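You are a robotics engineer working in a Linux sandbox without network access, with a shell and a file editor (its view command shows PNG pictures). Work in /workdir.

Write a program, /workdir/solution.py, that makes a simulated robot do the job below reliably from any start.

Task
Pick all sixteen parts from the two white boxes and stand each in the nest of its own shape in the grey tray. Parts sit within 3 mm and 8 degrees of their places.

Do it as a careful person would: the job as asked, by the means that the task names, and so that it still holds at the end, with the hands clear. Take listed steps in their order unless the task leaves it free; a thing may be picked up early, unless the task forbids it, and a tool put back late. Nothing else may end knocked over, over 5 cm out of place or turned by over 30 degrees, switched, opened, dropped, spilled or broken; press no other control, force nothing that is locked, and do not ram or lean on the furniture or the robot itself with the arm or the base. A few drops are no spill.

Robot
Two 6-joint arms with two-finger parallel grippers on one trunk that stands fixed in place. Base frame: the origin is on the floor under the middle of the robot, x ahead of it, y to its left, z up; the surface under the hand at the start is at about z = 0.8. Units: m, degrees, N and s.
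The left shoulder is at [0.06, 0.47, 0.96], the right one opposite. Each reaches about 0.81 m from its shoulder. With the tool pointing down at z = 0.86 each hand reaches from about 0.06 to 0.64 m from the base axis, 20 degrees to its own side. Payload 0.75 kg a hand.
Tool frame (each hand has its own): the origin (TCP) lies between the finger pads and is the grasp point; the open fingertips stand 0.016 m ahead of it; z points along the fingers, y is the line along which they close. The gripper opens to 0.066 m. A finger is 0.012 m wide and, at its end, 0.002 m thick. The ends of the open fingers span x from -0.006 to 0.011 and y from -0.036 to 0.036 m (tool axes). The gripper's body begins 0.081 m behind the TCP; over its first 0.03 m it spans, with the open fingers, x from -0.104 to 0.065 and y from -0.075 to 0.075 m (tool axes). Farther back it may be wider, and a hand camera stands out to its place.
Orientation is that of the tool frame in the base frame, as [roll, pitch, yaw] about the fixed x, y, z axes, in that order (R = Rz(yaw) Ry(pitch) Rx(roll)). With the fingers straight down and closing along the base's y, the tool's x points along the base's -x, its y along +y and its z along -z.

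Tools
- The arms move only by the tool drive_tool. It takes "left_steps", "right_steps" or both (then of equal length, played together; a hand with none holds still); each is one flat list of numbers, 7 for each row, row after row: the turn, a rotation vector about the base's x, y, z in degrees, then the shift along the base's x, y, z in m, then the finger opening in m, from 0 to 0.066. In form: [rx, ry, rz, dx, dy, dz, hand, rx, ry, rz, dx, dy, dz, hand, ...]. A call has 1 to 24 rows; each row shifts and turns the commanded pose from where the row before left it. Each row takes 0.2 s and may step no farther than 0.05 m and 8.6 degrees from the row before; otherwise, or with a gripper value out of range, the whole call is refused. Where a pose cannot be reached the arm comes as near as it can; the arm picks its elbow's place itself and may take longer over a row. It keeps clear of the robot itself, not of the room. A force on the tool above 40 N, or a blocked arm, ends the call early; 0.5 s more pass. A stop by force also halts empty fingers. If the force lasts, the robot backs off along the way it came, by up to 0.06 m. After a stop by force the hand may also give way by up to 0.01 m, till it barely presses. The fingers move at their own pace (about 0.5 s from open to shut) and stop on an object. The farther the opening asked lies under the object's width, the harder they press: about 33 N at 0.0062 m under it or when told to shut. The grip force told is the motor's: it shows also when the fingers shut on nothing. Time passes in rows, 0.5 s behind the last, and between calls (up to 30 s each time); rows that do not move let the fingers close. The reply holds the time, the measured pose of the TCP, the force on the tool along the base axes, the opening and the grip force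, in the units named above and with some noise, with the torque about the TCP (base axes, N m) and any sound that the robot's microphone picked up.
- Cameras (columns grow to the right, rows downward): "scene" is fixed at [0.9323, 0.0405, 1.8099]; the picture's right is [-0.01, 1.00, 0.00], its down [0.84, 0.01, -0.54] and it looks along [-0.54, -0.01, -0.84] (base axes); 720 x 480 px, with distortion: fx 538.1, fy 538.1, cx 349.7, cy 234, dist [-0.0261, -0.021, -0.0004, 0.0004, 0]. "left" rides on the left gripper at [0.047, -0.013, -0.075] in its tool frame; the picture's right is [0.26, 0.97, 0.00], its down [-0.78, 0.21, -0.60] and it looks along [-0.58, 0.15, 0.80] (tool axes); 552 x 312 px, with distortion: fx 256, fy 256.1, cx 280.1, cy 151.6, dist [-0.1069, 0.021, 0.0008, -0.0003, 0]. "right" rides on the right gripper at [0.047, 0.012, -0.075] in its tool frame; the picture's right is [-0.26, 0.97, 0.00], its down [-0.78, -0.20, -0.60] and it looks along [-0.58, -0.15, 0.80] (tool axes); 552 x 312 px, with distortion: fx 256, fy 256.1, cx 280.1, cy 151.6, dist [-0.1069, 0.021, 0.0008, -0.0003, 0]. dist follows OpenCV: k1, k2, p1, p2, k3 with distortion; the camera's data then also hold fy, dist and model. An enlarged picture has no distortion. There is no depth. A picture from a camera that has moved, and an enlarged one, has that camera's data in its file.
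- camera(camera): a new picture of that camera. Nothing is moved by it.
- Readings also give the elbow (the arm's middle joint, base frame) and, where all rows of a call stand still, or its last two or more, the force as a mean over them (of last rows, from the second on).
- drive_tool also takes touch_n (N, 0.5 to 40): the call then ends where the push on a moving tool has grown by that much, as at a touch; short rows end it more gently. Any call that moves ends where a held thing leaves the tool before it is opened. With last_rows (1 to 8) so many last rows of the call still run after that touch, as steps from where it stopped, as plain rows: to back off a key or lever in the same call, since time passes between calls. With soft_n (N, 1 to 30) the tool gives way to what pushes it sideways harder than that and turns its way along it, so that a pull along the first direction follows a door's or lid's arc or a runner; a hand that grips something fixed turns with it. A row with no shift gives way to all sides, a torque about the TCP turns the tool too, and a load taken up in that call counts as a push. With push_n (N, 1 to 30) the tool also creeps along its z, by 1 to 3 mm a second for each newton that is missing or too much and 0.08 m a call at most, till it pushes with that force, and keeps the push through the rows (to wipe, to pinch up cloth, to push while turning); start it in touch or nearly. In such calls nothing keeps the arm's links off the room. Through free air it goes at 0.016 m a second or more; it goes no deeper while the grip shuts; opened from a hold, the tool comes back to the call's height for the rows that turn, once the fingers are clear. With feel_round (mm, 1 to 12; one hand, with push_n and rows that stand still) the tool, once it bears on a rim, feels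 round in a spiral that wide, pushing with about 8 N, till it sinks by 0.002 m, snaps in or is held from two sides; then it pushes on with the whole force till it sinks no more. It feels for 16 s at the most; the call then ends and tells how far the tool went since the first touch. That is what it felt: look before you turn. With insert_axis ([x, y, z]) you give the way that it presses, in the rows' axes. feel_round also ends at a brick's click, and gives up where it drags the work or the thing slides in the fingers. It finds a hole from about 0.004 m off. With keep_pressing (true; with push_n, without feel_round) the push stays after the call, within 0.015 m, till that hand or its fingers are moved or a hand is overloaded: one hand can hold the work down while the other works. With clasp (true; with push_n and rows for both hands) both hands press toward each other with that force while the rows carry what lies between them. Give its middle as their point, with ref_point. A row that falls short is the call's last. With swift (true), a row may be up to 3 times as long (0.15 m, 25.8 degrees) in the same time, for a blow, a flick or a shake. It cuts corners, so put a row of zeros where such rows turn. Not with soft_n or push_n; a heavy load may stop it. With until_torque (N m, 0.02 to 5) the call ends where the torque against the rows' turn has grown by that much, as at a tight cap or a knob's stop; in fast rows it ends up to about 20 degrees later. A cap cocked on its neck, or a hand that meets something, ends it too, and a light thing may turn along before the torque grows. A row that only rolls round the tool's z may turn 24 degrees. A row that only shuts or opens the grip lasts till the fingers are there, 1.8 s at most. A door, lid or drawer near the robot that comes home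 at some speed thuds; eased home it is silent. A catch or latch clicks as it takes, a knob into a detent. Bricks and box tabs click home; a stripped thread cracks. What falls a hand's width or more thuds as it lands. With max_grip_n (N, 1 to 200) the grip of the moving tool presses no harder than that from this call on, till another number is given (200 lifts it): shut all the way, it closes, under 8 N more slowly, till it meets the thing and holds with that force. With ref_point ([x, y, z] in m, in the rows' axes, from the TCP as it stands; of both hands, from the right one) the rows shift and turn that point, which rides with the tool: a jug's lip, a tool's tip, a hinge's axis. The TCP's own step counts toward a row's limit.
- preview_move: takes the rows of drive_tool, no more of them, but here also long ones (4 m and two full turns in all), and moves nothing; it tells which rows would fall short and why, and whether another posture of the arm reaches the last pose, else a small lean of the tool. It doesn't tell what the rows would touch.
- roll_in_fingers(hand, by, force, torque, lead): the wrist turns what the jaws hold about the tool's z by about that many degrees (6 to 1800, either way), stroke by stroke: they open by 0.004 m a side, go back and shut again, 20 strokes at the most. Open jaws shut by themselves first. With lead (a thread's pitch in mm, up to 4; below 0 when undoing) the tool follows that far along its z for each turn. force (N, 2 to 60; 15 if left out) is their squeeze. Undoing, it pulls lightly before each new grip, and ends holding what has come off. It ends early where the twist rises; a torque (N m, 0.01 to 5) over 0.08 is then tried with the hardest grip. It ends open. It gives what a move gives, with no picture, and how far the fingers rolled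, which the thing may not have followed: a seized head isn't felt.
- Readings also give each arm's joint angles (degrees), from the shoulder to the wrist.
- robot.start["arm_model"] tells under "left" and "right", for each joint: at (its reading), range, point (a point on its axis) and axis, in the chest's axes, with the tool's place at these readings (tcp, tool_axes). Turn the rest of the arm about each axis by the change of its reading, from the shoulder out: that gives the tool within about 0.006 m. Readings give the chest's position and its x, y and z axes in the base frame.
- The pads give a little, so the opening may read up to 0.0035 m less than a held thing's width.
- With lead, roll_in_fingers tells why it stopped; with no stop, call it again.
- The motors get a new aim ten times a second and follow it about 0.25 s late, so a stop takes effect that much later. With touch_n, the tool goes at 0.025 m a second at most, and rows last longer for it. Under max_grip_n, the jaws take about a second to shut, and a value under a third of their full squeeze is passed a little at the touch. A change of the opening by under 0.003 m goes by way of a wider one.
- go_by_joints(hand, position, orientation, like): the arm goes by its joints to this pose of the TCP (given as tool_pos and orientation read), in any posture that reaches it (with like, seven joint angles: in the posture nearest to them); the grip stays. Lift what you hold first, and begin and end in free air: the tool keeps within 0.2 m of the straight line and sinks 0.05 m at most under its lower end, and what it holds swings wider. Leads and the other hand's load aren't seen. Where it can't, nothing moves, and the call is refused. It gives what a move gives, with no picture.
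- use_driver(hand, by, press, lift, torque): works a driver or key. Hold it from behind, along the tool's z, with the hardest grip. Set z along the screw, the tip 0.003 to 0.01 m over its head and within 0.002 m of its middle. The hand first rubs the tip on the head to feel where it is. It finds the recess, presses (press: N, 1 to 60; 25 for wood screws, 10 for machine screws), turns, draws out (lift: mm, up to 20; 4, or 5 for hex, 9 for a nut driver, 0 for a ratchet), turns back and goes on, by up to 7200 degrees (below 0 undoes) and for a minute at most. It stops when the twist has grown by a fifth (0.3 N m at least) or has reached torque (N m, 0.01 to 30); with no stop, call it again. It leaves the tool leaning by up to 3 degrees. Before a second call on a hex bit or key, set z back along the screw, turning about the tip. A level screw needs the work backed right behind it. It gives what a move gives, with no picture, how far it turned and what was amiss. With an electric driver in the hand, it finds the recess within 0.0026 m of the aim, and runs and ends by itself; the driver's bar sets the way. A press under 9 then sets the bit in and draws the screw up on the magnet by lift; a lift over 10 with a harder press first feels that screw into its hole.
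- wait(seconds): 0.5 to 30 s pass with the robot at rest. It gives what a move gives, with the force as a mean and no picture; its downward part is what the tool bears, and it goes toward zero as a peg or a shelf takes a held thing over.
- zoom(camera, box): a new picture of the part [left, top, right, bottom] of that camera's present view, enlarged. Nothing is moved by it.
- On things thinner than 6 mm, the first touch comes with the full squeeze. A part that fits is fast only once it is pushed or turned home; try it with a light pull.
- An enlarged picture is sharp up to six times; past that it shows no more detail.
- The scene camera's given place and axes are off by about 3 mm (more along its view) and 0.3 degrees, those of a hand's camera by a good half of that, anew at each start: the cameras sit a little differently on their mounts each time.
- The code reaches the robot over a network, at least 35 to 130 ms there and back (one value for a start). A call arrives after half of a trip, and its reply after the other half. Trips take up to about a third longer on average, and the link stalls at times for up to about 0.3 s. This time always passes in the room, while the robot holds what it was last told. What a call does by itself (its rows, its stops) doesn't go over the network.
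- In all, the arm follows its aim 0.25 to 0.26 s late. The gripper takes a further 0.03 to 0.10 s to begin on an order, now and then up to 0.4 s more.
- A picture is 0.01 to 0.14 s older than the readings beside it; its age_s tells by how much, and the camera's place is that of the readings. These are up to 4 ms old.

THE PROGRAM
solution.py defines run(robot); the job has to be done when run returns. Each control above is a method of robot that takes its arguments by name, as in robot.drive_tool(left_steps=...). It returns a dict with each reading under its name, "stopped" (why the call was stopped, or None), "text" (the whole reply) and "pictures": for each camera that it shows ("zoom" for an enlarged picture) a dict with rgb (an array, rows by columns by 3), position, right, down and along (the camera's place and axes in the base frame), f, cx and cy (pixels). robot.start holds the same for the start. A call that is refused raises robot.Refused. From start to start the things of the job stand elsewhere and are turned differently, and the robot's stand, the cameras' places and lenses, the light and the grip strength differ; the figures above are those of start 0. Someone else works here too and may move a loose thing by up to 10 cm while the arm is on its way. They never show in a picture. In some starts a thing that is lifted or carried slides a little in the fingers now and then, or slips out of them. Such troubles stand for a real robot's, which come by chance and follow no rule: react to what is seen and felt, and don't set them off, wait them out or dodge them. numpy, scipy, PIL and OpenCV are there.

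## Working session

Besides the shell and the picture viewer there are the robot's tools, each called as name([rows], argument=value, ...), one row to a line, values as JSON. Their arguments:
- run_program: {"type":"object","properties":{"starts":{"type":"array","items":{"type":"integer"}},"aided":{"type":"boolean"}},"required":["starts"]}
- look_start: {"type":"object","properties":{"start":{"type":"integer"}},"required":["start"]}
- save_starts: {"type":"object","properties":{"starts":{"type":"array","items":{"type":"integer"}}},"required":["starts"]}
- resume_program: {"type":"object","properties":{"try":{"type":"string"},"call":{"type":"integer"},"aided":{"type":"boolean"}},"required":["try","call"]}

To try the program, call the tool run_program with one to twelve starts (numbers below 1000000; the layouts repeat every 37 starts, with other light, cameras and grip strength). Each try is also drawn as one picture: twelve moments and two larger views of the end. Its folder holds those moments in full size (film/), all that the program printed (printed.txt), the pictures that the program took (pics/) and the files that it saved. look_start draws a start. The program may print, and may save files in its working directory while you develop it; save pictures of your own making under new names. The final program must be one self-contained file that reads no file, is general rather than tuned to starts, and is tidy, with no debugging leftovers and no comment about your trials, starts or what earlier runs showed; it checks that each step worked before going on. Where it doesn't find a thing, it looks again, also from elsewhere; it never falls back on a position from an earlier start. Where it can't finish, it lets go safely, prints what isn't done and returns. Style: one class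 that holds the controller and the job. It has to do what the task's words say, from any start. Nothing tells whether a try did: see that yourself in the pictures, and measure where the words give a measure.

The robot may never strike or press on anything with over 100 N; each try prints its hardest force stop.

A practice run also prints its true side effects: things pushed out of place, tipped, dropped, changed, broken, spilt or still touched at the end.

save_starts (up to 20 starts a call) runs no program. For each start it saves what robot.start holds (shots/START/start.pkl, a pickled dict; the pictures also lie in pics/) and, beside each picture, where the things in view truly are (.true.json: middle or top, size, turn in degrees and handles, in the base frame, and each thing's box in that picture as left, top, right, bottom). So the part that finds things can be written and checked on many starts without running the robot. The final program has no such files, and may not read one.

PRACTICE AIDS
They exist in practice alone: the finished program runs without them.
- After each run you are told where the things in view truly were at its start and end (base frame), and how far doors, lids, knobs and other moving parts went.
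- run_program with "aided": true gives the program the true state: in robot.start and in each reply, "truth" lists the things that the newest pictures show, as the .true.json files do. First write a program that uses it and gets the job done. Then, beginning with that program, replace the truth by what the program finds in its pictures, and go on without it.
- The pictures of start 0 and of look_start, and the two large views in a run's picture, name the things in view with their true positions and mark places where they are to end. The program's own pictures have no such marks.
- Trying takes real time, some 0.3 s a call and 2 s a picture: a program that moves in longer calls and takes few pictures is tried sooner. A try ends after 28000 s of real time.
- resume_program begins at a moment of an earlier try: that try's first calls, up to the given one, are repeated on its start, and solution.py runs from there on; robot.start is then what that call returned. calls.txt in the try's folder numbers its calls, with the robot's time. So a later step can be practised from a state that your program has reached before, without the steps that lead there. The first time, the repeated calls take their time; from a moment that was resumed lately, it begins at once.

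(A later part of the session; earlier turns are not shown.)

```bash
cd /workdir && cat src/d_arm.py src/f_job.py
```

```text
# ---------------------------------------------------------------- arms

SHOULDER = np.array([0.06, 0.47, 0.96])
LINKS = np.array([(0, 0, 0), (59.55, 0, 300), (0, 0, 200), (0, 0, 100), (0, 0, 70), (0, 0, 129.8)]) * MM
UPPER_ARM, FOREARM, HAND = np.linalg.norm(LINKS[1]), LINKS[2:4, 2].sum(), LINKS[4:, 2].sum()
JOINT_RANGE = np.array([(-100, 125), (-70, 65), (30, 160), (-125, 125), (18, 120), (-167, 167)]) * DEG
FRICTION = np.array([(0.16, 0.2, 0.42, 0.13, 0.21, 0.15), (0, 1.25, 0, 0, 0, 0)]) * DEG  # fixed, and per metre of lever
DROOP = np.array([0, 2.4, 1.3, 0.7, 0.8, 0]) * DEG  # how far a joint hangs below its command, per metre of lever
PARKED = np.array([0, -36, 125, 0, 91, 0]) * DEG
FULLY_OPEN = 66 * MM
PALM_MARGIN = 6 * MM

# Expected size of an arm's errors: joint offsets, sag per metre of lever, shift of its base, camera mount.
ERROR_SPREAD = np.r_[[0.04] * 6, [0.03] * 6, 0.006, 0.006, 0.002, [0.002] * 3, [0.004] * 3]
SIGHTING_SPREAD = np.r_[[0.8 * MM] * 3, [0.25 * DEG] * 3]

# Sections of a finger (mm): place along the tool's z, span in x, span in y from the pad outward.
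FINGER = np.vstack([grid(xs, ys, [z]) for z, xs, ys in (
    (16, (-1.5, 7.5), (0, 2)), (-3.5, (-9, 13.5), (0, 10)), (-25, (-17.5, 20), (3.5, 18.5)),
    (-52, (-28, 28), (5.5, 27)), (-75, (-20, 20), (7, 27)))]) * MM


def shell(body):
    """Points on the surface of a block."""
    points = grid(*[np.linspace(a, b, round((b - a) / (18 * MM)) + 1) for a, b in zip(body.low, body.high)])
    return points[((points == body.low) | (points == body.high)).any(1)]


def make_palm(side):
    """The hand without its fingers, as bodies and as points: rail, motor, handle, camera and wrist."""
    blocks = [block(*np.array(corners) * (1, side, 1) * MM) for corners in (
        ((-19, -76, -101), (19, 76, -75)), ((-37, -22, -135), (31, 22, -101)),
        ((-115, -26, -138), (-62, 26, -96)), ((39, -27, -96), (65, -1, -70)))]
    wrist = solid(np.vstack([at_height(regular(40, 12), z) * MM for z in range(-240, -134, 21)]))
    return Record(bodies=blocks + [wrist], points=np.vstack([shell(body) for body in blocks] + [wrist.corners]))


FINGER_POINTS = np.vstack([FINGER] + [along(a, b, 6 * MM) for a, b in zip(FINGER, FINGER[4:])])


def fingers(opening):
    return [solid((FINGER + Y * opening / 2) * (1, side, 1)) for side in (1, -1)]


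def finger_points(opening):
    return np.vstack([(FINGER_POINTS + Y * opening / 2) * (1, side, 1) for side in (1, -1)])


def clearance(arm, T, points, bodies, limit):
    """The room, up to a limit, that the bench and the bodies leave for the palm and for points in the tool's frame."""
    points, palm, wide = apply(T, points), apply(T, arm.palm.points), limit + PALM_MARGIN
    bodies = nearby(np.vstack([points, palm]), bodies, wide)
    room = min(distances(palm, bodies, wide).min(), palm[:, 2].min() - BENCH_Z)
    corners = [body.corners for body in nearby(palm, bodies, wide)]
    if corners:
        room = min(room, distances(apply(inverse(T), np.vstack(corners)), arm.palm.bodies, wide).min())
    return min(room - PALM_MARGIN, distances(points, bodies, limit).min(), points[:, 2].min() - BENCH_Z)


def read_pose(name, reply):
    return pose(Rotation.from_euler("xyz", reply[name + "_orientation"], degrees=True).as_matrix(), reply[name + "_tool_pos"])


def make_arm(name, side, start):
    return Record(name=name, side=side, shoulder=SHOULDER * (1, side, 1), axes=[-side * Z, Y, Y, -side * Z, Y, -side * Z],
                  mount=inverse(read_pose(name, start)) @ camera_pose(start["pictures"][name]), grey=np.ones(3),
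                  errors=np.zeros(len(ERROR_SPREAD)), certainty=None,
                  palm=make_palm(side), aim=None, opening=FULLY_OPEN, load=None, calibrated=False)


def forward(arm, joints):
    """The nominal tool pose, and the lever that a weight at the tool has about each joint."""
    T, hinges = shift(arm.shoulder), []
    for angle, axis, link in zip(joints, arm.axes, LINKS):
        hinges.append((T[:3, :3] @ axis, T[:3, 3]))
        T = T @ turn(axis * angle) @ shift(link)
    return T, np.array([axis[1] * (T[0, 3] - point[0]) - axis[0] * (T[1, 3] - point[1]) for axis, point in hinges])


def backward(arm, T):
    """The nominal joint angles for a tool pose, or for an array of them. Out of reach the elbow is nearly straight."""
    wrist = T[..., :3, 3] - HAND * T[..., :3, 2] - arm.shoulder
    heading, span = np.arctan2(wrist[..., 1], wrist[..., 0]), np.linalg.norm(wrist, axis=-1)
    elbow = np.arccos(np.clip((span ** 2 - UPPER_ARM ** 2 - FOREARM ** 2) / (2 * UPPER_ARM * FOREARM), -1, 0.99))
    upper = np.arccos(wrist[..., 2] / span) - np.arctan2(FOREARM * np.sin(elbow), UPPER_ARM + FOREARM * np.cos(elbow))
    crook = np.arctan2(LINKS[1, 0], LINKS[1, 2])
    x, y, z = T[..., 0, :3], T[..., 1, :3], T[..., 2, :3]
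    cos, sin = np.cos(heading)[..., None], np.sin(heading)[..., None]
    x, y = cos * x + sin * y, cos * y - sin * x
    cos, sin = np.cos(upper + elbow)[..., None], np.sin(upper + elbow)[..., None]
    x, z = cos * x - sin * z, cos * z + sin * x
    return np.stack([-arm.side * heading, upper - crook, elbow + crook, -arm.side * np.arctan2(y[..., 2], x[..., 2]),
                     np.arccos(np.clip(z[..., 2], -1, 1)), -arm.side * np.arctan2(z[..., 1], -z[..., 0])], -1)


def command_for(arm, joints):
    """The command that would hold the joints at these readings if they had no friction."""
    return joints - DROOP * forward(arm, joints)[1]


def dead_band(arm, joints):
    """How far friction makes each moving joint trail its command."""
    return FRICTION[0] + FRICTION[1] * abs(forward(arm, joints)[1])


def bend(arm, joints, errors):
    return errors[:6] + errors[6:12] * forward(arm, joints)[1]


def true_pose(arm, joints, errors=None):
    """Where the tool really is at these joint readings."""
    errors = arm.errors if errors is None else errors
    return shift(errors[12:15]) @ forward(arm, joints + bend(arm, joints, errors))[0]


def joints_for(arm, T):
    """The joint readings at which the tool really has this pose."""
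    joints = backward(arm, shift(-arm.errors[12:15]) @ T)
    return joints - bend(arm, joints - bend(arm, joints, arm.errors), arm.errors)


def lens(arm, errors=None):
    """The hand camera's pose in the tool's frame."""
    errors = arm.errors if errors is None else errors
    return arm.mount @ motion(errors[15:], np.zeros(3))


def learn_errors(arm, camera):
    """Improve the arm's error model with the pose that its camera is found to have."""
    def miss(errors):
        return difference(camera, true_pose(arm, arm.joints, errors) @ lens(arm, errors)) / SIGHTING_SPREAD

    errors = arm.errors
    for _ in range(3):
        left = miss(errors)
        jacobian = np.stack([(left - miss(errors + nudge)) / 1e-5 for nudge in 1e-5 * np.eye(len(errors))], 1)
        certainty = arm.certainty + jacobian.T @ jacobian
        errors = errors + np.linalg.solve(certainty, jacobian.T @ left + arm.certainty @ (arm.errors - errors))
    arm.errors, arm.certainty = errors, certainty


def strain(arm, poses, leeway=0.0):
    """How awkward tool poses are for the arm; infinite where it cannot take them."""
    joints = backward(arm, poses)
    possible = ((joints > JOINT_RANGE[:, 0] - leeway) & (joints < JOINT_RANGE[:, 1] + leeway)).all(-1) & (poses[..., 2, 2] < -0.3)
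    cost = (np.arccos(np.clip(-poses[..., 2, 2], -1, 1)) / (16 * DEG)) ** 2 + 3 * ramp(joints[..., 2], 50 * DEG, 30 * DEG)
    return np.where(possible, cost + (joints[..., 3] / (50 * DEG)) ** 2 + (joints[..., 5] / (110 * DEG)) ** 4, np.inf)


def lookout(arm, point, lean, sway, roll):
    """A tool pose at a point, or as near to it as the arm comes, leaning outward and sideways."""
    outward = unit((point - arm.shoulder) * (1, 1, 0))
    attitude = turn(aligning(X, outward)) @ turn(X * sway * DEG) @ turn(Y * (180 - lean) * DEG) @ turn(Z * roll * DEG)
    poses = np.array([shift(point - outward * back) @ attitude for back in np.arange(0, 0.4, 0.01)])
    return poses[np.isfinite(strain(arm, poses)).argmax()]


# ---------------------------------------------------------------- the job

# Views of the tray for calibrating an arm: height of the tool, then its lean, sway and roll in degrees.
CALIBRATION_VIEWS = ((0.97, 10, 0, 0), (0.93, 0, -12, 70), (0.91, 28, 0, 140), (0.90, -8, 0, 0), (0.92, 15, 12, -80))

# Expected shift and turn of the tray as a hand sees it and of a part that stands on the bench;
# then, in the tool's frame, of a part that has shifted in the fingers and of one that has not.
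TRAY_SPREAD = np.r_[np.array([2, 2, 0.3]) * MM, np.array([0.1, 0.1, 0.15]) * DEG]
PART_SPREAD = np.r_[np.array([20, 20, 0.5]) * MM, np.array([0.15, 0.15, 20]) * DEG]
LOAD_SPREAD = np.r_[np.array([2, 2, 0.7]) * MM, np.array([0.5, 1, 5]) * DEG]
STEADY_SPREAD = np.r_[np.array([0.3, 0.3, 0.1]) * MM, np.array([0.15, 0.3, 0.2]) * DEG]

PATIENCE = 8  # rounds in a row that may seat no part


class Job:
    """The controller of both arms and the job. A step that fails raises RuntimeError and leads to a new survey."""

    def __init__(self, robot):
        self.robot = robot
        self.arms = [make_arm("left", 1, robot.start), make_arm("right", -1, robot.start)]
        self.scene_camera = camera_pose(robot.start["pictures"]["scene"])
        self.scene, self.views, self.first_views = None, [], {}
        self.cell = Record(tray=None, bench=None, boxes=[], parts=[], filled=set(), failures=[], phantoms=[])
        self.read(robot.start)
        for arm in self.arms:
            arm.aim = command_for(arm, arm.joints)

    # ------------------------------------------------------------ moving

    def read(self, reply):
        for arm in self.arms:
            arm.joints = backward(arm, read_pose(arm.name, reply))
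            arm.width = reply[arm.name + "_width"]

    def drive(self, arm, path, pace, learning):
        """Follow a path of joint readings, leading each joint by its dead band.

        The robot does not report its command. The estimate of it takes up a share (learning) of what the move missed.
        """
        aims, expected = [arm.aim], command_for(arm, arm.joints)
        band = dead_band(arm, arm.joints)
        lead = np.clip(arm.aim - expected, -band, band)
        for before, after in zip([arm.joints] + path, path):
            band = dead_band(arm, after)
            lead = np.clip(lead + 8 * (after - before), -band, band)
            aims.append(command_for(arm, after) + lead)
            expected = np.clip(expected, aims[-1] - band, aims[-1] + band)
        reply = self.play(arm, paced(arm, aims, pace))
        arm.aim = aims[-1] + (1 if "out of reach" in reply["text"] else learning) * (command_for(arm, arm.joints) - expected)

    def play(self, arm, steps):
        rows = np.c_[steps[:, 3:] / DEG, steps[:, :3], np.full(len(steps), min(arm.opening, FULLY_OPEN))]
        for first in range(0, len(rows), 24):
            reply = self.robot.drive_tool(**{arm.name + "_steps": rows[first:first + 24].ravel().tolist()})
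            self.read(reply)
            if reply["stopped"]:
                arm.aim = command_for(arm, arm.joints)
                raise RuntimeError(f"the {arm.name} arm was stopped ({reply['stopped']})")
        return reply

    def set_fingers(self, arm, opening):
        arm.opening = opening
        self.play(arm, np.zeros((2, 6)))

    def steer(self, arm, target, pace=0.4, pressing=False):
        """Go straight to a tool pose nearby, or as near to it as the arm reaches."""
        self.drive(arm, straight(arm, true_pose(arm, arm.joints), target), pace, 0 if pressing else 0.3)

    def travel(self, arm, target):
        """Go round all known things to a tool pose, slowly where the way is narrow."""
        points = finger_points(max(arm.width, arm.opening))
        if arm.load:
            points = np.vstack([points, apply(arm.load.held, arm.load.shape.skin)])
        path, room = plan_route(arm, target, points, [] if self.cell.bench is None else obstacles(self.cell))
        self.drive(arm, path, 1 if room > 7 * MM else 0.4, 0.5)

    def park(self, but=None):
        for arm in self.arms:
            if arm is not but and abs(arm.joints - PARKED).max() > 8 * DEG:
                self.travel(arm, true_pose(arm, PARKED))

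    # ------------------------------------------------------------ looking

    def scene_view(self):
        grey = self.scene.grey if self.scene else np.ones(3)
        self.scene = make_view(self.robot.camera(camera="scene")["pictures"]["scene"], self.scene_camera, grey)

    def zoom(self, centre, half):
        """An enlarged scene view of a patch of the bench, or None if it lies outside the picture."""
        corners = centre + grid((-half[0], half[0]), (-half[1], half[1]), (-22 * MM, 26 * MM))
        pixels = np.clip(project(self.scene, corners), 0, self.scene.size)
        if np.ptp(pixels, axis=0).min() < 20:
            return None
        reply = self.robot.zoom(camera="scene", box=np.r_[pixels.min(0), pixels.max(0)].tolist())
        return make_view(reply["pictures"]["zoom"], self.scene_camera, self.scene.grey)

    def tray_view(self, tray):
        return self.zoom(tray[:3, 3], abs(tray[:2, :2]) @ TRAY_SIZE[:2] / 2) or self.scene

    def hand_view(self, arm):
        """A new view of the hand's camera, with the fingers that block some of it."""
        tool = true_pose(arm, arm.joints)
        view = make_view(self.robot.camera(camera=arm.name)["pictures"][arm.name], tool @ lens(arm), arm.grey)
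        view.fingers = placed(tool, fingers(arm.width))
        return view

    def find_tray(self):
        """Find the empty tray, and correct the scene camera's pose so that the tray lies flat on the bench."""
        self.scene_view()
        guess = spot_tray(self.scene)
        view = self.tray_view(guess)
        tray = search_tray(view, guess, [], 24)
        if tray is None:
            raise RuntimeError("the tray was not found")
        level = motion(np.r_[0, 0, 0, aligning(tray[:3, 2], Z)], self.scene_camera[:3, 3])
        correction = shift(Z * (TRAY_Z - (level @ tray)[2, 3])) @ level
        self.scene_camera = self.scene.camera = view.camera = correction @ self.scene_camera
        self.cell.tray = correction @ tray
        self.scene.grey = view.grey = tray_tint(view, self.cell.tray, [])
        return view

    def follow_tray(self):
        """See whether the tray is still in its place, and if not, where it is now."""
        self.scene_view()
        cell, edges = self.cell, tray_edges(self.cell.filled)
        for moved in (False, True):
            guess = spot_outline(self.scene, edges[::3], cell.tray, 0.12, np.arange(-45, 46, 2) * DEG) if moved else cell.tray
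            view = self.tray_view(guess)
            tray = fit(view, lambda _: edges, guess, LEVEL, (8, 6, 4, 3, 2))
            if edge_support(view, *image_edges(view, tray, edges)[1:])[0] > 0.42:
                if abs(apply(tray, edges[:, 0]) - apply(cell.tray, edges[:, 0])).max() > 1.5 * MM:
< truncated lines 290-312 >
....tray, nest)}
        cell.parts, self.views = [], []
        if missing_kinds(cell, []):
            for centre in apply(cell.bench, grid((0.115, 0.355), np.arange(0.085, BENCH_SIZE[1], 0.21), [TRAY_SIZE[2]])):
                view = self.zoom(centre, (0.16, 0.135))
                if view:
                    view.before = self.first_views.setdefault(tuple(centre), view)
                    self.add_view(view, centre + SEED_STEP * grid(np.arange(-3.5, 4), range(-3, 4), [0]))
            cell.parts = find_parts(cell, self.views)

    def sweep(self):
        """Look over the whole bench with the hands, for parts that the scene camera does not show."""
        cell = self.cell
        seeds = apply(cell.bench, grid(*[np.arange(10 * MM, size, SEED_STEP) for size in BENCH_SIZE], [TRAY_SIZE[2]]))
        for arm in self.arms:
            self.park(but=arm)
            arm.opening = FULLY_OPEN
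            for side, depth in grid((0.08, 0.24, 0.4, 0.54), (-0.04, 0.08, 0.2)):
                point = apply(cell.bench, np.array([depth, BENCH_SIZE[1] / 2 + side * arm.side, 0.105]))
                self.travel(arm, lookout(arm, point, 60 * max(depth, 0), 0, 0))
                view = self.hand_view(arm)
                self.add_view(view, seeds[np.linalg.norm(seeds - view.camera[:3, 3], axis=1) < 0.25 + 0.3 * depth])
        cell.parts = find_parts(cell, self.views)

    def calibrate(self, arm):
        """Learn where the hand really is from a few looks at the tray, which has to stay in its place meanwhile."""
        place, sightings = self.cell.tray, 0
        arm.errors, arm.certainty = np.zeros(len(ERROR_SPREAD)), np.diag(ERROR_SPREAD ** -2.0)
        for height, lean, sway, roll in CALIBRATION_VIEWS:
            self.travel(arm, lookout(arm, np.r_[place[:2, 3] + (0, 0.05 * arm.side), height], lean, sway, roll))
            view = self.hand_view(arm)
            screens = view.fingers + part_bodies(self.cell)
            tray = search_tray(view, place, screens, 32 if sightings else 56)
            if tray is not None and (sightings < 2 or np.linalg.norm((tray - place)[:3, 3]) < 14 * MM):
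                learn_errors(arm, place @ inverse(tray) @ view.camera)
                if not sightings:
                    arm.grey = tray_tint(view, tray, screens)
                sightings += 1
        self.park()
        self.follow_tray()
        if self.cell.tray is not place:
            raise RuntimeError("the tray has moved")
        if sightings < 3:
            raise RuntimeError(f"the {arm.name} hand did not see the tray")
        arm.calibrated = True

    def see_part(self, arm, part, window):
        """Update a loose part's pose from the hand's camera."""
        view, T = self.hand_view(arm), part.pose
        screens = view.fingers + [body for body in obstacles(self.cell, part)
                                  if hidden(T[None, :3, 3], view.camera[:3, 3], [body], 45 * MM)[0]]
        plain = tilt(T) < 5 * DEG and floor_height(self.cell, T[:3, 3]) < TRAY_Z
        guesses = [motion(np.r_[part.ray * depth * window, Z * yaw * DEG], T[:3, 3]) @ T
                   for depth in ((0,) if plain else (0, -1, 1)) for yaw in (0, -8, 8)]
        match = match_part(view, part.shape, guesses, window, PART_SPREAD if plain else UNBOUND / 4, screens, prior=T)
        if match.score < (0.42 if plain and part.score > SURE else 0.52):
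            self.cell.phantoms.append(part)
            raise RuntimeError(f"the {part.kind} is not where it was seen")
        part.pose = nearest_twin(part.shape, match.pose, T)

    def see_load(self, arm, view, fresh=False):
        """Update the pose of the held part in the tool's frame."""
        load, pads = arm.load, 9 * MM * Z
        if arm.width < 8 * MM:
            raise RuntimeError(f"the {load.kind} is not in the fingers")
        view = Record(**{**vars(view), "camera": lens(arm)})
        screens = fingers(arm.width) + placed(inverse(true_pose(arm, arm.joints)) @ self.cell.tray, [TRAY_BODY])
        steady = match_part(view, load.shape, [load.taken], 0, STEADY_SPREAD, screens, prior=load.taken, pivot=pads)
        match = match_part(view, load.shape, [load.taken], 3 * MM, LOAD_SPREAD, screens, prior=load.taken, pivot=pads)
        if match.score < 0.68:
            guesses = [motion(np.r_[0, 0, slide * MM, 0, pitch * DEG, yaw * DEG], pads) @ load.taken
                       for slide, pitch, yaw in grid((0, 6), (0, -10, 10, -22, 22), (0, -15, 15, -30, 30))]
            moved = match_part(view, load.shape, guesses, 6 * MM, 3 * LOAD_SPREAD, screens, keep=6, pivot=pads)
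            match = moved if moved.evidence > 1.25 * match.evidence else match
        if max(match.score, steady.score) < 0.4:
            raise RuntimeError(f"the {load.kind} is not seen in the fingers")
        if fresh or match.evidence > 1.08 * steady.evidence:
            load.held = load.taken = nearest_twin(load.shape, match.pose, load.taken)
        else:
            load.held = steady.pose

    def see_tray(self, arm, view, tray, nest):
        """The tray's pose as the hand sees it near a nest, given where it was seen before."""
        screens = view.fingers + part_bodies(self.cell)
        if arm.load:
            screens += placed(true_pose(arm, arm.joints) @ arm.load.held, arm.load.shape.bodies)
        seen = fit(view, lambda T: nest_edges(view, T, screens), tray, TRAY_SPREAD, (10, 7, 5, 3, 2.5, 2.5),
                   pivot=(tray @ NESTS[nest][1])[:3, 3], signed=True)
        count, support = tray_support(view, seen, screens)
        if count > 25 and support < 0.35:
            raise RuntimeError("the tray is not where it was seen")
        return seen if count * support > 10 else tray

    # ------------------------------------------------------------ handling

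    def approach(self, move):
        """Go near a part and look at it. Tells whether it lies as the move assumed."""
        arm, part = move.arm, move.part
        self.park(but=arm)
        part.pose, arm.opening = move.start.pose, move.start.opening
        self.travel(arm, backed(part.pose @ move.grip.pose, RISE))
        self.see_part(arm, part, 12 * MM)
        change = np.linalg.norm(difference(part.pose, move.start.pose).reshape(2, 3), axis=1)
        return (change < (9 * MM, 9 * DEG)).all()

    def pick(self, arm, part, grip):
        for _ in range(4):
            self.steer(arm, backed(part.pose @ grip.pose, 20 * MM), 0.3)
            self.see_part(arm, part, 4 * MM)
            miss = (inverse(part.pose @ grip.pose) @ true_pose(arm, arm.joints))[1, 3]
            if abs(miss) < (arm.opening - grip.width) / 5:
                break
        for _ in range(3):
            self.steer(arm, part.pose @ grip.pose, 0.25)
            miss = np.linalg.norm(difference(part.pose @ grip.pose, true_pose(arm, arm.joints))[:3])
            if miss < 2.5 * MM:
                break
        if miss > 6 * MM:
            raise RuntimeError(f"the fingers did not get round the {part.kind}")
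        opening = arm.opening
        part.held = part.taken = inverse(true_pose(arm, arm.joints)) @ part.pose
        self.set_fingers(arm, 0)
        if not 11 * MM < arm.width < grip.width + 4 * MM:
            self.cell.phantoms.append(part)
            self.release(arm, opening)
            raise RuntimeError(f"the fingers did not close on the {part.kind}")
        self.cell.parts = [other for other in self.cell.parts if other is not part]
        arm.load = part
        self.steer(arm, shift(Z * RISE) @ true_pose(arm, arm.joints))
        self.see_load(arm, self.hand_view(arm), fresh=True)

    def carry(self, arm, goals):
        """Bring the held part over the handiest of some goal poses, and return that choice."""
        load = arm.load
        grip, ends = Record(pose=inverse(load.held), width=arm.width + 2 * MM), twins(load.shape, goals)
        end = best_hold(arm, grip, ends, hold_strain(arm, ends @ grip.pose, 5 * DEG), obstacles(self.cell))
        if end.cost == np.inf:
            raise RuntimeError(f"the {load.kind} cannot be put down there as it is held")
        self.travel(arm, shift(Z * RISE) @ end.pose @ grip.pose)
        return end

    def release(self, arm, opening):
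        arm.load = None
        self.set_fingers(arm, opening)
        self.steer(arm, backed(true_pose(arm, arm.joints), RISE))

    def insert(self, arm, nest):
        """Line the held part up just over its nest, lower it in, let go and check that it stands there."""
        cell, load = self.cell, arm.load
        end = self.carry(arm, [seat(cell.tray, nest)])
        foot = -Z * np.sign(end.pose[2, 2]) * load.shape.height / 2
        tray = cell.tray
        for attempt in range(30):
            view, tool = self.hand_view(arm), true_pose(arm, arm.joints)
            self.see_load(arm, view)
            tray = self.see_tray(arm, view, tray, nest)
            goal = nearest_twin(load.shape, seat(tray, nest), tool @ load.held)
            miss = apply(tool @ load.held, foot) - apply(goal, foot)
            gap, aside = miss[2] - NEST_DEPTH, np.linalg.norm(miss[:2])
            askew = np.linalg.norm(difference(tool @ load.held, goal)[3:])
            hover = shift(Z * (NEST_DEPTH + 4 * MM)) @ goal @ inverse(load.held)
            if gap < -4.5 * MM and aside < 4 * MM and askew < 10 * DEG:
                break
            if strain(arm, hover, 8 * DEG) == np.inf:
                raise RuntimeError(f"the {load.kind} has turned too far in the fingers")
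            if gap < 0 and (aside > 1.5 * MM or askew > 3 * DEG):
                self.steer(arm, shift(Z * (4 * MM - gap)) @ tool)
            elif gap > 8 * MM or aside > (0.9 + 0.03 * attempt) * MM or askew > 2.5 * DEG:
                self.steer(arm, hover)
            else:
                self.steer(arm, shift(-Z * (gap + 9 * MM) - miss * (0.5, 0.5, 0)) @ tool, 0.15, pressing=True)
                if apply(true_pose(arm, arm.joints) @ load.held, foot)[2] > tray[2, 3] - 4.5 * MM:
                    self.steer(arm, shift(Z * 4 * MM) @ true_pose(arm, arm.joints))
        else:
            raise RuntimeError(f"the {load.kind} did not go into its nest")
        room = apply(tool, finger_points(end.opening))[:, 2].min() - tray[2, 3] - 2 * MM
        self.steer(arm, shift(-Z * min(room, miss[2])) @ tool, 0.15, pressing=True)
        self.release(arm, end.opening)
        cell.filled.add(nest)
        view = self.hand_view(arm)
        if not is_seated(view, self.see_tray(arm, view, tray, nest), nest):
            raise RuntimeError(f"the {load.kind} is not seen standing in its nest")

    def set_down(self, arm, goals):
        """Put the held part down on the bench in one of some poses."""
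        load = arm.load
        end = self.carry(arm, goals)
        with suppress(RuntimeError):
            self.see_load(arm, self.hand_view(arm))
        tool = end.pose @ inverse(load.held)
        self.steer(arm, shift(Z * 8 * MM) @ tool)
        for depth in np.array([3, 7, 11]) * MM:
            self.steer(arm, shift(-Z * depth) @ tool, 0.15, pressing=True)
            if true_pose(arm, arm.joints)[2, 3] > tool[2, 3] - depth + MM:
                break
        self.release(arm, end.opening)
        load.pose = end.pose
        self.cell.parts.append(load)
        self.see_part(arm, load, 8 * MM)

    def transfer(self, move):
        try:
            if not self.approach(move):
                return
            self.pick(move.arm, move.part, move.grip)
        except RuntimeError:
            self.cell.failures.append(move.start.pose @ move.grip.pose)
            raise
        if move.nest is None:
            self.set_down(move.arm, [move.end.pose])
        else:
            self.insert(move.arm, move.nest)

    def free_hands(self):
        """Draw the hands up and put down whatever they still hold."""
        self.read(self.robot.wait(seconds=0.5))
        for arm in self.arms:
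            tool = true_pose(arm, arm.joints)
            if arm.opening == 0 and (arm.width < 8 * MM or not arm.load):
                arm.load = None
                self.set_fingers(arm, arm.width + 12 * MM)
            if tool[2, 3] < BENCH_Z + 0.075:
                way = min(BENCH_Z + 0.1 - tool[2, 3], RISE)
                self.steer(arm, shift(Z * way) @ tool if arm.load else backed(tool, way))
            if arm.load:
                with suppress(RuntimeError):
                    self.follow_tray()
                bodies = obstacles(self.cell)
                spots = free_spots(self.cell, bodies, [tool[:3, 3]], 8)
                self.set_down(arm, resting_poses(self.cell, arm.load.shape, spots, True, bodies))

    # ------------------------------------------------------------ the whole job

    def seat_parts(self, parts):
        """Move the parts until none of them is left or can be moved. Tells whether there was any move."""
        for count in range(4 * len(parts) + 1):
            move = plan_next(self.cell, self.arms, [part for part in parts if any(part is loose for loose in self.cell.parts)])
            if move is None:
                break
            self.transfer(move)
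        return count > 0

    def work(self, thorough):
        """One round: survey the bench and seat the parts that were found. Tells whether the survey found all seated."""
        cell = self.cell
        self.free_hands()
        self.survey()
        if len(cell.filled) == len(NESTS):
            return True
        for arm in self.arms:
            if not arm.calibrated:
                self.calibrate(arm)
        # A part that lies on the tray hides nests, so it gets a round of its own. Doubtful sightings come last.
        sure = [part for part in cell.parts if part.score > SURE]
        strays = [part for part in sure if floor_height(cell, part.pose[:3, 3]) == TRAY_Z]
        if not self.seat_parts(strays) and not self.seat_parts(sure):
            if thorough and missing_kinds(cell, sure):
                self.sweep()
            self.seat_parts(cell.parts)
            cell.phantoms += cell.parts
        return False

    def run(self):
        troubles = RuntimeError, self.robot.Refused
        most, fruitless = 0, 0
        while fruitless < PATIENCE:
            try:
                if self.work(thorough=fruitless % 2 == 1):
                    print("All sixteen parts stand in their nests.")
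                    return
            except troubles as trouble:
                print(f"Looking again, because {trouble}.")
            fruitless = 0 if len(self.cell.filled) > most else fruitless + 1
            most = max(most, len(self.cell.filled))
        for step in (self.free_hands, self.park):
            with suppress(*troubles):
                step()
        empty = [kind for nest, (kind, _) in enumerate(NESTS) if nest not in self.cell.filled]
        print("Not done:", "no part in the nest for " + ", ".join(empty) if empty else "the last check of the tray failed")


def run(robot):
    Job(robot).run()
```

```bash
cd /workdir && cat src/c_vision.py
```

```text
# ---------------------------------------------------------------- pictures

DIRECTIONS = 12
SEED_STEP = 30 * MM
SURE = 0.72
STILL = np.zeros((1, 2))
# What is added to a match's score, standing and otherwise: steel shows faintly, and stray lines mimic dull parts.
BIAS = {"steel": (0.08, -0.05), "black": (0, -0.13), "wood": (0, -0.06), "brass": (0, -0.06)}
LEVEL = np.array([0.02, 0.02, 1e-5, 1e-5, 1e-5, 0.3])
LOOSE = np.array([0.02, 0.02, 1e-5, 0.3, 0.3, 0.3])
UNBOUND = np.array([0.02, 0.02, 0.02, 0.3, 0.3, 0.3])


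def camera_pose(picture):
    axes = np.stack([picture["right"], picture["down"], picture["along"]], 1)
    return pose(Rotation.from_matrix(axes).as_matrix(), picture["position"])


def make_view(picture, camera, grey=np.ones(3)):
    """A picture with its camera's pose; grey is the tray's tint as that camera shows it."""
    rgb = picture["rgb"].astype(np.float32)
    return Record(camera=camera, f=np.array([picture["f"], picture.get("fy", picture["f"])]),
                  centre=np.array([picture["cx"], picture["cy"]]), dist=picture.get("dist"), rgb=rgb,
                  size=np.array(rgb.shape[1::-1]), soft=cv2.GaussianBlur(np.sqrt(rgb + 8), (0, 0), 0.8),
                  grey=grey, maps={}, fingers=[], before=None)


def project(view, points):
    local = apply(inverse(view.camera), points)
    xy = local[..., :2] / np.maximum(local[..., 2:], 1e-3)
    if view.dist is not None:
        k1, k2, p1, p2, k3 = view.dist
        xy = np.clip(xy, -3, 3)
        r = np.minimum((xy * xy).sum(-1, keepdims=True), 3)
        xy = xy * (1 + r * (k1 + r * (k2 + r * k3)) + 2 * (xy @ [p2, p1])[..., None]) + r * [p2, p1]
    return xy * view.f + view.centre


def in_picture(view, pixels, border=3):
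    return ((pixels >= border) & (pixels < view.size - 1 - border)).all(-1)


def pixel_size(view, point):
    return max(apply(inverse(view.camera), point)[2], 0.02) / view.f[0]


def sample(image, pixels):
    """Interpolate an image at a two-dimensional array of pixel positions."""
    return cv2.remap(image, pixels.astype(np.float32), None, cv2.INTER_LINEAR, borderMode=cv2.BORDER_REPLICATE)


def ramp(value, zero, one):
    return np.clip((value - zero) / (one - zero), 0, 1)


def edge_maps(view):
    """The grain of a view and, for each direction, each pixel's distance (in twentieths) to an edge with that normal."""
    if "edges" not in view.maps:
        smooth = cv2.GaussianBlur(view.soft, (0, 0), 0.6)
        bands = np.dstack([smooth.mean(2), (smooth[..., 0] - smooth[..., 2]) / 2, (smooth[..., 0] - smooth[..., 1]) / 2])
        gx, gy = (cv2.Sobel(bands, cv2.CV_32F, *order, scale=1 / 8) for order in ((1, 0), (0, 1)))
        best = np.hypot(gx, gy).argmax(2)[..., None]
        gx, gy = (np.take_along_axis(g, best, 2)[..., 0] for g in (gx, gy))
        strength = np.hypot(gx, gy)
        grain = max(float(np.percentile(strength[strength > 1e-3], 30)), 0.015)
        thin = cv2.Canny(*((g * 1000).astype(np.int16) for g in (gx, gy)), 2000 * grain, 3500 * grain, L2gradient=True) > 0
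        direction = np.arctan2(gy, gx) * DIRECTIONS / np.pi
        maps = []
        for i in range(DIRECTIONS):
            match = thin & (abs((direction - i + DIRECTIONS / 2) % DIRECTIONS - DIRECTIONS / 2) < 1.3)
            maps.append(np.minimum(cv2.distanceTransform((~match).astype(np.uint8), cv2.DIST_L2, 3) * 20, 255))
        view.maps["edges"] = grain, np.array(maps).astype(np.uint8)
    return view.maps["edges"]


def colour_map(view, colour):
    """How well each pixel suits a colour, from 0 to 1."""
    if colour not in view.maps:
        rgb = cv2.GaussianBlur(view.rgb, (0, 0), 1.0) / view.grey + 6
        red, blue = np.log(rgb[..., 0] / rgb[..., 1]), np.log(rgb[..., 2] / rgb[..., 1])
        light = rgb.max(2) / np.percentile(rgb[::4, ::4, 1], 80)
        glare = ramp(view.rgb[..., 0], 235, 250)
        view.maps[colour] = {
            "red": lambda: ramp(red, 0.3, 0.6) * ramp(red + 2 * blue, -0.2, 0.1),
            "green": lambda: ramp(-red, 0.1, 0.3) * ramp(-blue, 0.05, 0.2),
            "blue": lambda: ramp(blue - red, 0.25, 0.55) * ramp(blue, 0.1, 0.25),
            "brass": lambda: np.maximum(ramp(red - blue, 0.15, 0.35) * ramp(-blue, 0.08, 0.2) * ramp(red, 0.7, 0.5), glare / 2),
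            "wood": lambda: ramp(red - blue + 0.3 * glare, 0.36, 0.56) * ramp(0.08 * glare - blue, 0.18, 0.32) * ramp(red, 0.7, 0.5),
            "black": lambda: ramp(light, 0.75, 0.5) * ramp(np.hypot(red, blue), 0.35, 0.2),
            "steel": lambda: ramp(light, 0.1, 0.25) * ramp(np.hypot(red, blue), 0.6, 0.4),
        }[colour]().astype(np.float32)
    return view.maps[colour]


def image_edges(view, T, edges):
    """World points, pixels and picture normals of model edges at a pose."""
    points = apply(T, edges[:, 0])
    pixels = project(view, points)
    tangents = project(view, apply(T, edges[:, 0] + 1e-4 * edges[:, 1])) - pixels
    return points, pixels, unit(tangents) @ [[0, 1], [-1, 0]]


def nearest_edges(view, pixels, normals, reach, signed):
    """The offset along each normal to the likeliest edge, and how far it can be trusted."""
    steps = np.arange(-reach - 1.25, reach + 1.3, 0.25)
    profile = sample(view.soft, pixels[:, None] + normals[:, None] * steps[:, None])
    if signed:
        profile = profile * (profile / profile.max(1, keepdims=True)) ** 3 / 4
    slope = (profile[:, 6:] - profile[:, :-6]) / 1.5
    slope = slope.mean(2) if signed else np.sqrt((slope ** 2).mean(2))
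    slope, steps = slope / edge_maps(view)[0], steps[4:-4]
    before, middle, after = slope[:, :-2], slope[:, 1:-1], slope[:, 2:]
    peaks = np.where((middle >= before) & (middle > after) & (middle > 1.5), middle, 0)
    pick = np.arange(len(pixels)), (np.sqrt(peaks) * np.exp(-(steps / reach) ** 2)).argmax(1)
    bend = np.minimum((before + after - 2 * middle)[pick], -1e-6)
    offsets = steps[pick[1]] + 0.25 * np.clip((before - after)[pick] / (2 * bend), -0.5, 0.5)
    return offsets, ramp(peaks[pick], 1.5, 6) * in_picture(view, pixels)


def fit(view, edges_at, T, spread, reaches, prior=None, pivot=None, signed=False):
    """Move a pose until the model's edges lie on the picture's.

    spread holds the expected shift and turn (about the pivot) from the prior pose; reaches holds the search
    distance in pixels for each round. Signed edges are dark on their left and light on their right.
    """
    prior = T if prior is None else prior
    anchor = shift(apply(inverse(T), T[:3, 3] if pivot is None else pivot))
    stiffness = np.diag(1 / np.square(spread))
    for reach in reaches:
        edges = edges_at(T)
        if len(edges) < 6:
            break
        points, pixels, normals = image_edges(view, T, edges)
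        offsets, trust = nearest_edges(view, pixels, normals, reach, signed)
        centre = (T @ anchor)[:3, 3]
        pull = np.stack([((project(view, points + 1e-5 * axis) - pixels) * normals).sum(1) / 1e-5 for axis in (X, Y, Z)], 1)
        jacobian = np.hstack([pull, np.cross(points - centre, pull)])
        back = stiffness @ difference(prior @ anchor, T @ anchor)
        step = np.zeros(6)
        for scale in (0.8, 0.5, 0.35, 0.35):
            weights = trust / (1 + ((offsets - jacobian @ step) / (scale * reach)) ** 2) ** 2
            step = np.linalg.solve(jacobian.T * weights @ jacobian + stiffness, jacobian.T * weights @ offsets + back)
        T = motion(step, centre) @ T
    return T


def gather(view, image, pixels, moves, layers=0):
    """An image's values at the pixels, for each of a number of moves of them all."""
    pixels, moves = np.rint(np.clip(pixels, -9999, 9999)).astype(np.int32), np.rint(moves).astype(np.int32)
    width, height = view.size
    columns = np.clip(pixels[..., 0] + moves[:, :1], 0, width - 1)
    rows = np.clip(pixels[..., 1] + moves[:, 1:], 0, height - 1)
    return image.ravel()[(rows + layers * height) * width + columns]


def edge_support(view, pixels, normals, moves=STILL, tolerance=2.5, weights=None):
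    """The share of model edges that lie near picture edges of their direction, for each move."""
    layers = np.rint(np.arctan2(normals[:, 1], normals[:, 0]) * DIRECTIONS / np.pi).astype(np.int32) % DIRECTIONS
    gaps = gather(view, edge_maps(view)[1], pixels, moves, layers)
    return np.average(np.maximum(1 - (gaps / np.float32(20 * tolerance)) ** 2, 0), 1, weights)


def visible_edges(view, shape, T, screens=()):
    """A part's edges that the camera can see, and which of them belong to its silhouette."""
    eye = apply(inverse(T), view.camera[:3, 3])
    first, second = (((eye - shape.edges[:, 0]) * shape.edges[:, i]).sum(1) > 0 for i in (2, 3))
    seen = np.flatnonzero((first != second) | (first & shape.sharp))
    if len(shape.bodies) > 1:
        seen = seen[~hidden(shape.edges[seen, 0], eye, shape.bodies, -1.05 * CHAMFER)]
    if screens:
        seen = seen[~hidden(apply(T, shape.edges[seen, 0]), view.camera[:3, 3], screens)]
    return shape.edges[seen], (first != second)[seen]


def part_scores(view, shape, T, moves, tolerance, screens=()):
    """How well a part at a pose suits the picture (0 to 1), and how much of it it explains, for each move in pixels."""
    edges, silhouette = visible_edges(view, shape, T)
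    points, pixels, normals = image_edges(view, T, edges)
    shown = in_picture(view, pixels) & ~hidden(points, view.camera[:3, 3], screens)
    scores = np.zeros(len(moves))
    if (silhouette & shown).sum() < 10:
        return scores, scores
    stride = 1 if len(moves) == 1 else 2
    outline, middle = pixels[silhouette & shown][::2 * stride], project(view, T[:3, 3])
    colours = colour_map(view, shape.colour)
    inside = gather(view, colours, middle + 0.8 * (outline - middle), moves).mean(1)
    live, used = inside > 0.25, np.flatnonzero(shown)[::stride]
    if not live.any():
        return scores, scores
    spots = pixels[used] @ [1, 1j] * pixel_size(view, T[:3, 3])
    weights = (0.5 + 0.5 * silhouette[used]) / np.maximum(1 - abs(spots - spots[:, None]) / (3 * MM * stride), 0).sum(1)
    scores[live] = edge_support(view, pixels[used], normals[used], moves[live], tolerance, weights)
    if shape.colour not in ("steel", "brass"):
        outside = gather(view, colours, middle + 1.25 * (outline - middle), moves[live]).mean(1)
        scores[live] = 0.75 * scores[live] + 0.25 * ramp(inside[live] - outside, 0, 0.7)
    scores *= ramp(inside, 0.1, 0.55) * ramp(shown.mean(), -0.3, 0.55)
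    return scores, np.maximum(scores - 0.35, 0) * weights.sum()


def match_part(view, shape, guesses, window, spread, screens=(), keep=3, prior=None, pivot=None):
    """Search round each guessed pose and refine the best few: gives the fit that explains most."""
    trials = []
    for T in guesses:
        size = pixel_size(view, T[:3, 3])
        step = max(2, round(1.2 * MM / size))
        line = np.arange(-round(window / size / step), round(window / size / step) + 1) * step
        moves = grid(line, line)
        _, evidence = part_scores(view, shape, T, moves, 1.6 * step, screens)
        trials.append((evidence.max(), T, moves[evidence.argmax()], step))
    best = Record(score=0, evidence=0, pose=guesses[0])
    for evidence, guess, move, step in sorted(trials, key=lambda trial: -trial[0])[:keep]:
        if evidence == 0:
            break
        across = view.camera[:3, :2].T * MM
        rates = project(view, guess[:3, 3] + across) - project(view, guess[:3, 3])
        T = shift(move @ np.linalg.inv(rates) @ across) @ guess
        T = fit(view, lambda P: visible_edges(view, shape, P, screens)[0], T, spread,
                (2 * step, 1.5 * step, 1.5 * step, 2.5, 2, 2), prior, pivot)
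        (score,), (evidence,) = part_scores(view, shape, T, STILL, max(2.2, 0.7 * step), screens)
        if evidence > best.evidence:
            best = Record(score=score, evidence=evidence, pose=T)
    return best


def top_view(view, image, low, high, z, step):
    """An image of a view redrawn as seen from above at height z; rows run along x."""
    xs, ys = np.arange(low[0], high[0], step), np.arange(low[1], high[1], step)
    return sample(image, project(view, grid(xs, ys, [z])).reshape(len(xs), len(ys), 2))


def spot_tray(view):
    """The tray's rough pose, from its pattern of nests."""
    low, high, step, half = np.array([0.0, -0.6]), np.array([0.95, 0.6]), 2.5 * MM, 80
    light = top_view(view, np.log(view.rgb.mean(2) + 8), low, high, TRAY_Z, step)
    marks = np.minimum(abs(light - cv2.medianBlur((light * 40).astype(np.uint8), 25) / np.float32(40)), 0.4)
    best = (-1, None)
    for angle in np.arange(0, 360, 3) * DEG:
        pattern, plate = np.zeros((2, 2 * half + 1, 2 * half + 1), np.float32)
        for image, outlines in ((pattern, MOUTHS), (plate, [at_height(rectangle(*TRAY_SIZE[:2] - 12 * MM), 0)])):
            corners = [np.rint(16 * (apply(turn(Z * angle), o)[:, 1::-1] / step + half)).astype(np.int32) for o in outlines]
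            cv2.fillPoly(image, corners, 1, shift=4)
        kernel = pattern / pattern.sum() - (plate - pattern) / (plate - pattern).sum()
        _, score, _, (column, row) = cv2.minMaxLoc(cv2.matchTemplate(marks, kernel, cv2.TM_CCORR))
        if score > best[0]:
            best = score, shift(np.r_[low + (np.array([row, column]) + half) * step, TRAY_Z]) @ turn(Z * angle)
    return best[1]


def spot_outline(view, edges, guess, reach, angles=(0,)):
    """Slide a level outline over the bench round a guess, to where it matches best."""
    size = pixel_size(view, guess[:3, 3])
    line = np.arange(-reach, reach + size, 1.5 * size)
    offsets = grid(line, line, [0])
    best = (-1, guess)
    for angle in angles:
        T = guess @ turn(Z * angle)
        points, _, normals = image_edges(view, T, edges)
        pixels = project(view, points + offsets[:, None])
        scores = edge_support(view, pixels, normals, STILL, 2.0)
        if scores.max() > best[0]:
            best = scores.max(), shift(offsets[scores.argmax()]) @ T
    return fit(view, lambda _: edges, best[1], LEVEL, (3, 2, 2))


def nest_edges(view, tray, screens):
    """The edges of the nests that show in a view."""
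    points = apply(tray, NEST_EDGES[:, 0])
    shown = np.flatnonzero(in_picture(view, project(view, points)))
    return NEST_EDGES[shown[~hidden(points[shown], view.camera[:3, 3], screens, 1.5 * MM)]]


def tray_support(view, tray, screens):
    """How many points on the nests' edges should show, and the share of them that do."""
    edges = nest_edges(view, tray, screens)
    return len(edges), edge_support(view, *image_edges(view, tray, edges)[1:])[0] if len(edges) else 0


def search_tray(view, guess, screens, window):
    """The tray's pose in a view whose camera may be some degrees off, or None."""
    edges = nest_edges(view, guess, screens)
    if len(edges) < 60:
        return None
    pivot = apply(guess, edges[:, 0]).mean(0)
    line = np.arange(-window, window + 1, 4)
    moves, trials = grid(line, line), []
    for yaw, lift in grid(np.array([-6, -3, 0, 3, 6]) * DEG, np.array([-20, -10, 0, 10, 20]) * MM):
        T = motion(np.r_[Z * lift, Z * yaw], pivot) @ guess
        scores = edge_support(view, *image_edges(view, T, edges[::2])[1:], moves, 7)
        rates = project(view, pivot + MM * np.array([X, Y])) - project(view, pivot)
        trials.append((scores.max(), shift(np.r_[moves[scores.argmax()] @ np.linalg.inv(rates) * MM, 0]) @ T))
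    fits = [fit(view, lambda P: nest_edges(view, P, screens), T, UNBOUND, (12, 9, 6, 4, 3, 2.5, 2.5), pivot=pivot, signed=True)
            for _, T in sorted(trials, key=lambda trial: -trial[0])[:5]]
    best = max(fits, key=lambda T: tray_support(view, T, screens)[1])
    count, support = tray_support(view, best, screens)
    return best if count >= 60 and support > 0.6 else None


def tray_tint(view, tray, screens):
    points = apply(tray, grid([-0.028, 0.028], np.linspace(-0.15, 0.15, 60), [0]))
    pixels = project(view, points[~hidden(points, view.camera[:3, 3], screens, 2 * MM)])
    tint = np.median(sample(view.rgb, pixels[in_picture(view, pixels)][None])[0], 0)
    return tint / tint.mean()


def sighted_at(view, shape, T, z):
    """Slide a part along the line of sight until its lowest point is at a height."""
    ray = T[:3, 3] - view.camera[:3, 3]
    return shift(ray * (z - lowest(shape, T)) / ray[2]) @ T


def grounded(cell, view, shape, T):
    """Slide a part along the line of sight until it rests on a surface, in a nest or on seated parts."""
    for z in (TRAY_Z, BENCH_Z + 6 * MM, BENCH_Z + BOX_WALL, BENCH_Z):
        if floor_height(cell, sighted_at(view, shape, T, z)[:3, 3]) > z - 0.5 * MM:
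            break
    if z == TRAY_Z:
        hollows = placed(cell.tray, [hollow for nest, hollow in enumerate(NEST_HOLLOWS) if nest not in cell.filled])
        others = part_bodies(cell)
        for rise in np.arange(-NEST_DEPTH, 19 * MM if tilt(T) > 30 * DEG else MM, 2 * MM):
            points = apply(sighted_at(view, shape, T, z + rise), shape.skin)
            in_tray = (points[:, 2] < z - MM) & (distances(points, hollows, 3 * MM) > 2 * MM)
            if not in_tray.any() and distances(points, others, MM).min() > -2 * MM:
                return sighted_at(view, shape, T, z + rise)
    return sighted_at(view, shape, T, z)


def settle_part(view, shape, T, screens):
    """The fits that a rough pose may stand for: level, tilted or both."""
    free = match_part(view, shape, [T], 0, LOOSE, screens)
    free.evidence *= 0.87
    if tilt(free.pose) > 25 * DEG and tilt(T) > DEG:
        return [free]
    upright = motion(np.r_[0, 0, 0, aligning(free.pose[:3, 2] * np.sign(free.pose[2, 2]), Z)], free.pose[:3, 3]) @ free.pose
    level = match_part(view, shape, [T if tilt(T) < DEG else upright], 0, LEVEL, screens)
    return [level] if tilt(free.pose) < 6 * DEG else [level, free]


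def is_possible(cell, view, shape, T, bodies):
    """Whether a part at this pose is on the bench, clear of other things and of the sight of other parts."""
    floor = floor_height(cell, T[:3, 3]) + MM
    core = np.maximum(apply(T, shape.skin * 0.6), (-np.inf, -np.inf, floor))
    if not on_bench(cell, T[:3, 3]) or distances(core, bodies, MM).min() <= 0:
        return False
    tops = np.reshape([P[:3, 3] + Z * other.height * 0.45 for other, P in known_parts(cell)], (-1, 3))
    return (distances(apply(inverse(cell.bench), np.r_[T[:2, 3], floor][None]), BENCH_BODIES, MM)[0] > -4 * MM
            and not hidden(tops, view.camera[:3, 3], placed(T, shape.bodies), -2 * MM).any())


def credit(view, shape, match, T, screens):
    """How far a match at a pose can be believed.

    A leaning part needs something to lean on, and what an earlier picture did not show cannot be furniture.
    """
    score = match.score + BIAS.get(shape.colour, (0, -0.04))[int(tilt(T) > DEG)]
    if DEG < tilt(T) < 75 * DEG and distances(apply(T, shape.skin), screens, 9 * MM).min() > 6 * MM:
        score -= 0.1
    if view.before:
        score += 0.3 * max(match.score - part_scores(view.before, shape, match.pose, STILL, 2.2, screens)[0][0] - 0.15, 0)
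    return score


def spot_parts(cell, view, kind, rotations, bodies):
    """Sightings of one kind of part near the view's seed points; the bodies may hide some of it."""
    shape = KINDS[kind]
    blur = 7 * MM / pixel_size(view, view.seeds.mean(0))
    tinted = sample(cv2.GaussianBlur(colour_map(view, shape.colour), (0, 0), blur), project(view, view.seeds)[None])[0] > 0.1
    found = []
    for seed in view.seeds[tinted & (distances(view.seeds, bodies, MM) > -5 * MM)]:
        screens = [body for body in bodies + view.fingers if hidden(seed[None], view.camera[:3, 3], [body], 45 * MM)[0]]
        guesses = [sighted_at(view, shape, shift(seed) @ R, floor_height(cell, seed)) for R in rotations]
        match = match_part(view, shape, guesses, 0.6 * SEED_STEP, LEVEL if tilt(rotations[0]) < DEG else LOOSE, screens)
        if match.score < 0.4:
            continue
        for settled in settle_part(view, shape, grounded(cell, view, shape, match.pose), screens):
            T = grounded(cell, view, shape, settled.pose)
            if settled.score > 0.45 and is_possible(cell, view, shape, T, bodies):
                found.append(Record(kind=kind, shape=shape, pose=T, ray=unit(T[:3, 3] - view.camera[:3, 3]),
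                                    score=credit(view, shape, settled, T, screens), evidence=settled.evidence))
    return found


def likeliest(cell, sightings, least):
    """The best sightings that do not overlap, as many of each kind as there are empty nests."""
    def near(part, others, reach):
        return [other for other in others if np.linalg.norm((part.pose - other.pose)[:3, 3]) < reach]

    def belief(part):
        return part.score - 0.08 * sum(other.kind == part.kind for other in near(part, cell.phantoms, 18 * MM))

    parts, sightings = [], [part for part in sightings if belief(part) > least]
    for part in sorted(sightings, key=belief, reverse=True):
        outdone = any(other.kind == part.kind and other.evidence > part.evidence and other.score > part.score - 0.1
                      for other in near(part, sightings, 18 * MM))
        if not outdone and part.kind in missing_kinds(cell, parts) and not near(part, parts, 18 * MM):
            parts.append(part)
    return parts


def find_parts(cell, views):
    """The loose parts that the views show. Parts that are not found standing are sought in other attitudes."""
    sightings = []
    for manner, step in (("standing", 15), ("lying", 15), ("leaning", 20), ("anyhow", 25)):
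        cell.parts = likeliest(cell, sightings, SURE)
        for kind in missing_kinds(cell, cell.parts):
            rotations, bodies = attitudes(KINDS[kind], manner, step * DEG), obstacles(cell)
            sightings += [part for view in views for part in spot_parts(cell, view, kind, rotations, bodies)]
    return likeliest(cell, sightings, 0.58)


def is_seated(view, tray, nest):
    """Whether the picture shows a nest's part standing in it."""
    shape, place = KINDS[NESTS[nest][0]], seat(tray, nest)
    match = match_part(view, shape, [place], 2 * MM, LEVEL, view.fingers + placed(tray, [TRAY_BODY]))
    off, askew = np.linalg.norm(difference(nearest_twin(shape, match.pose, place), place).reshape(2, 3), axis=1)
    return match.score > 0.5 and off < 3 * MM and askew < 7 * DEG
```

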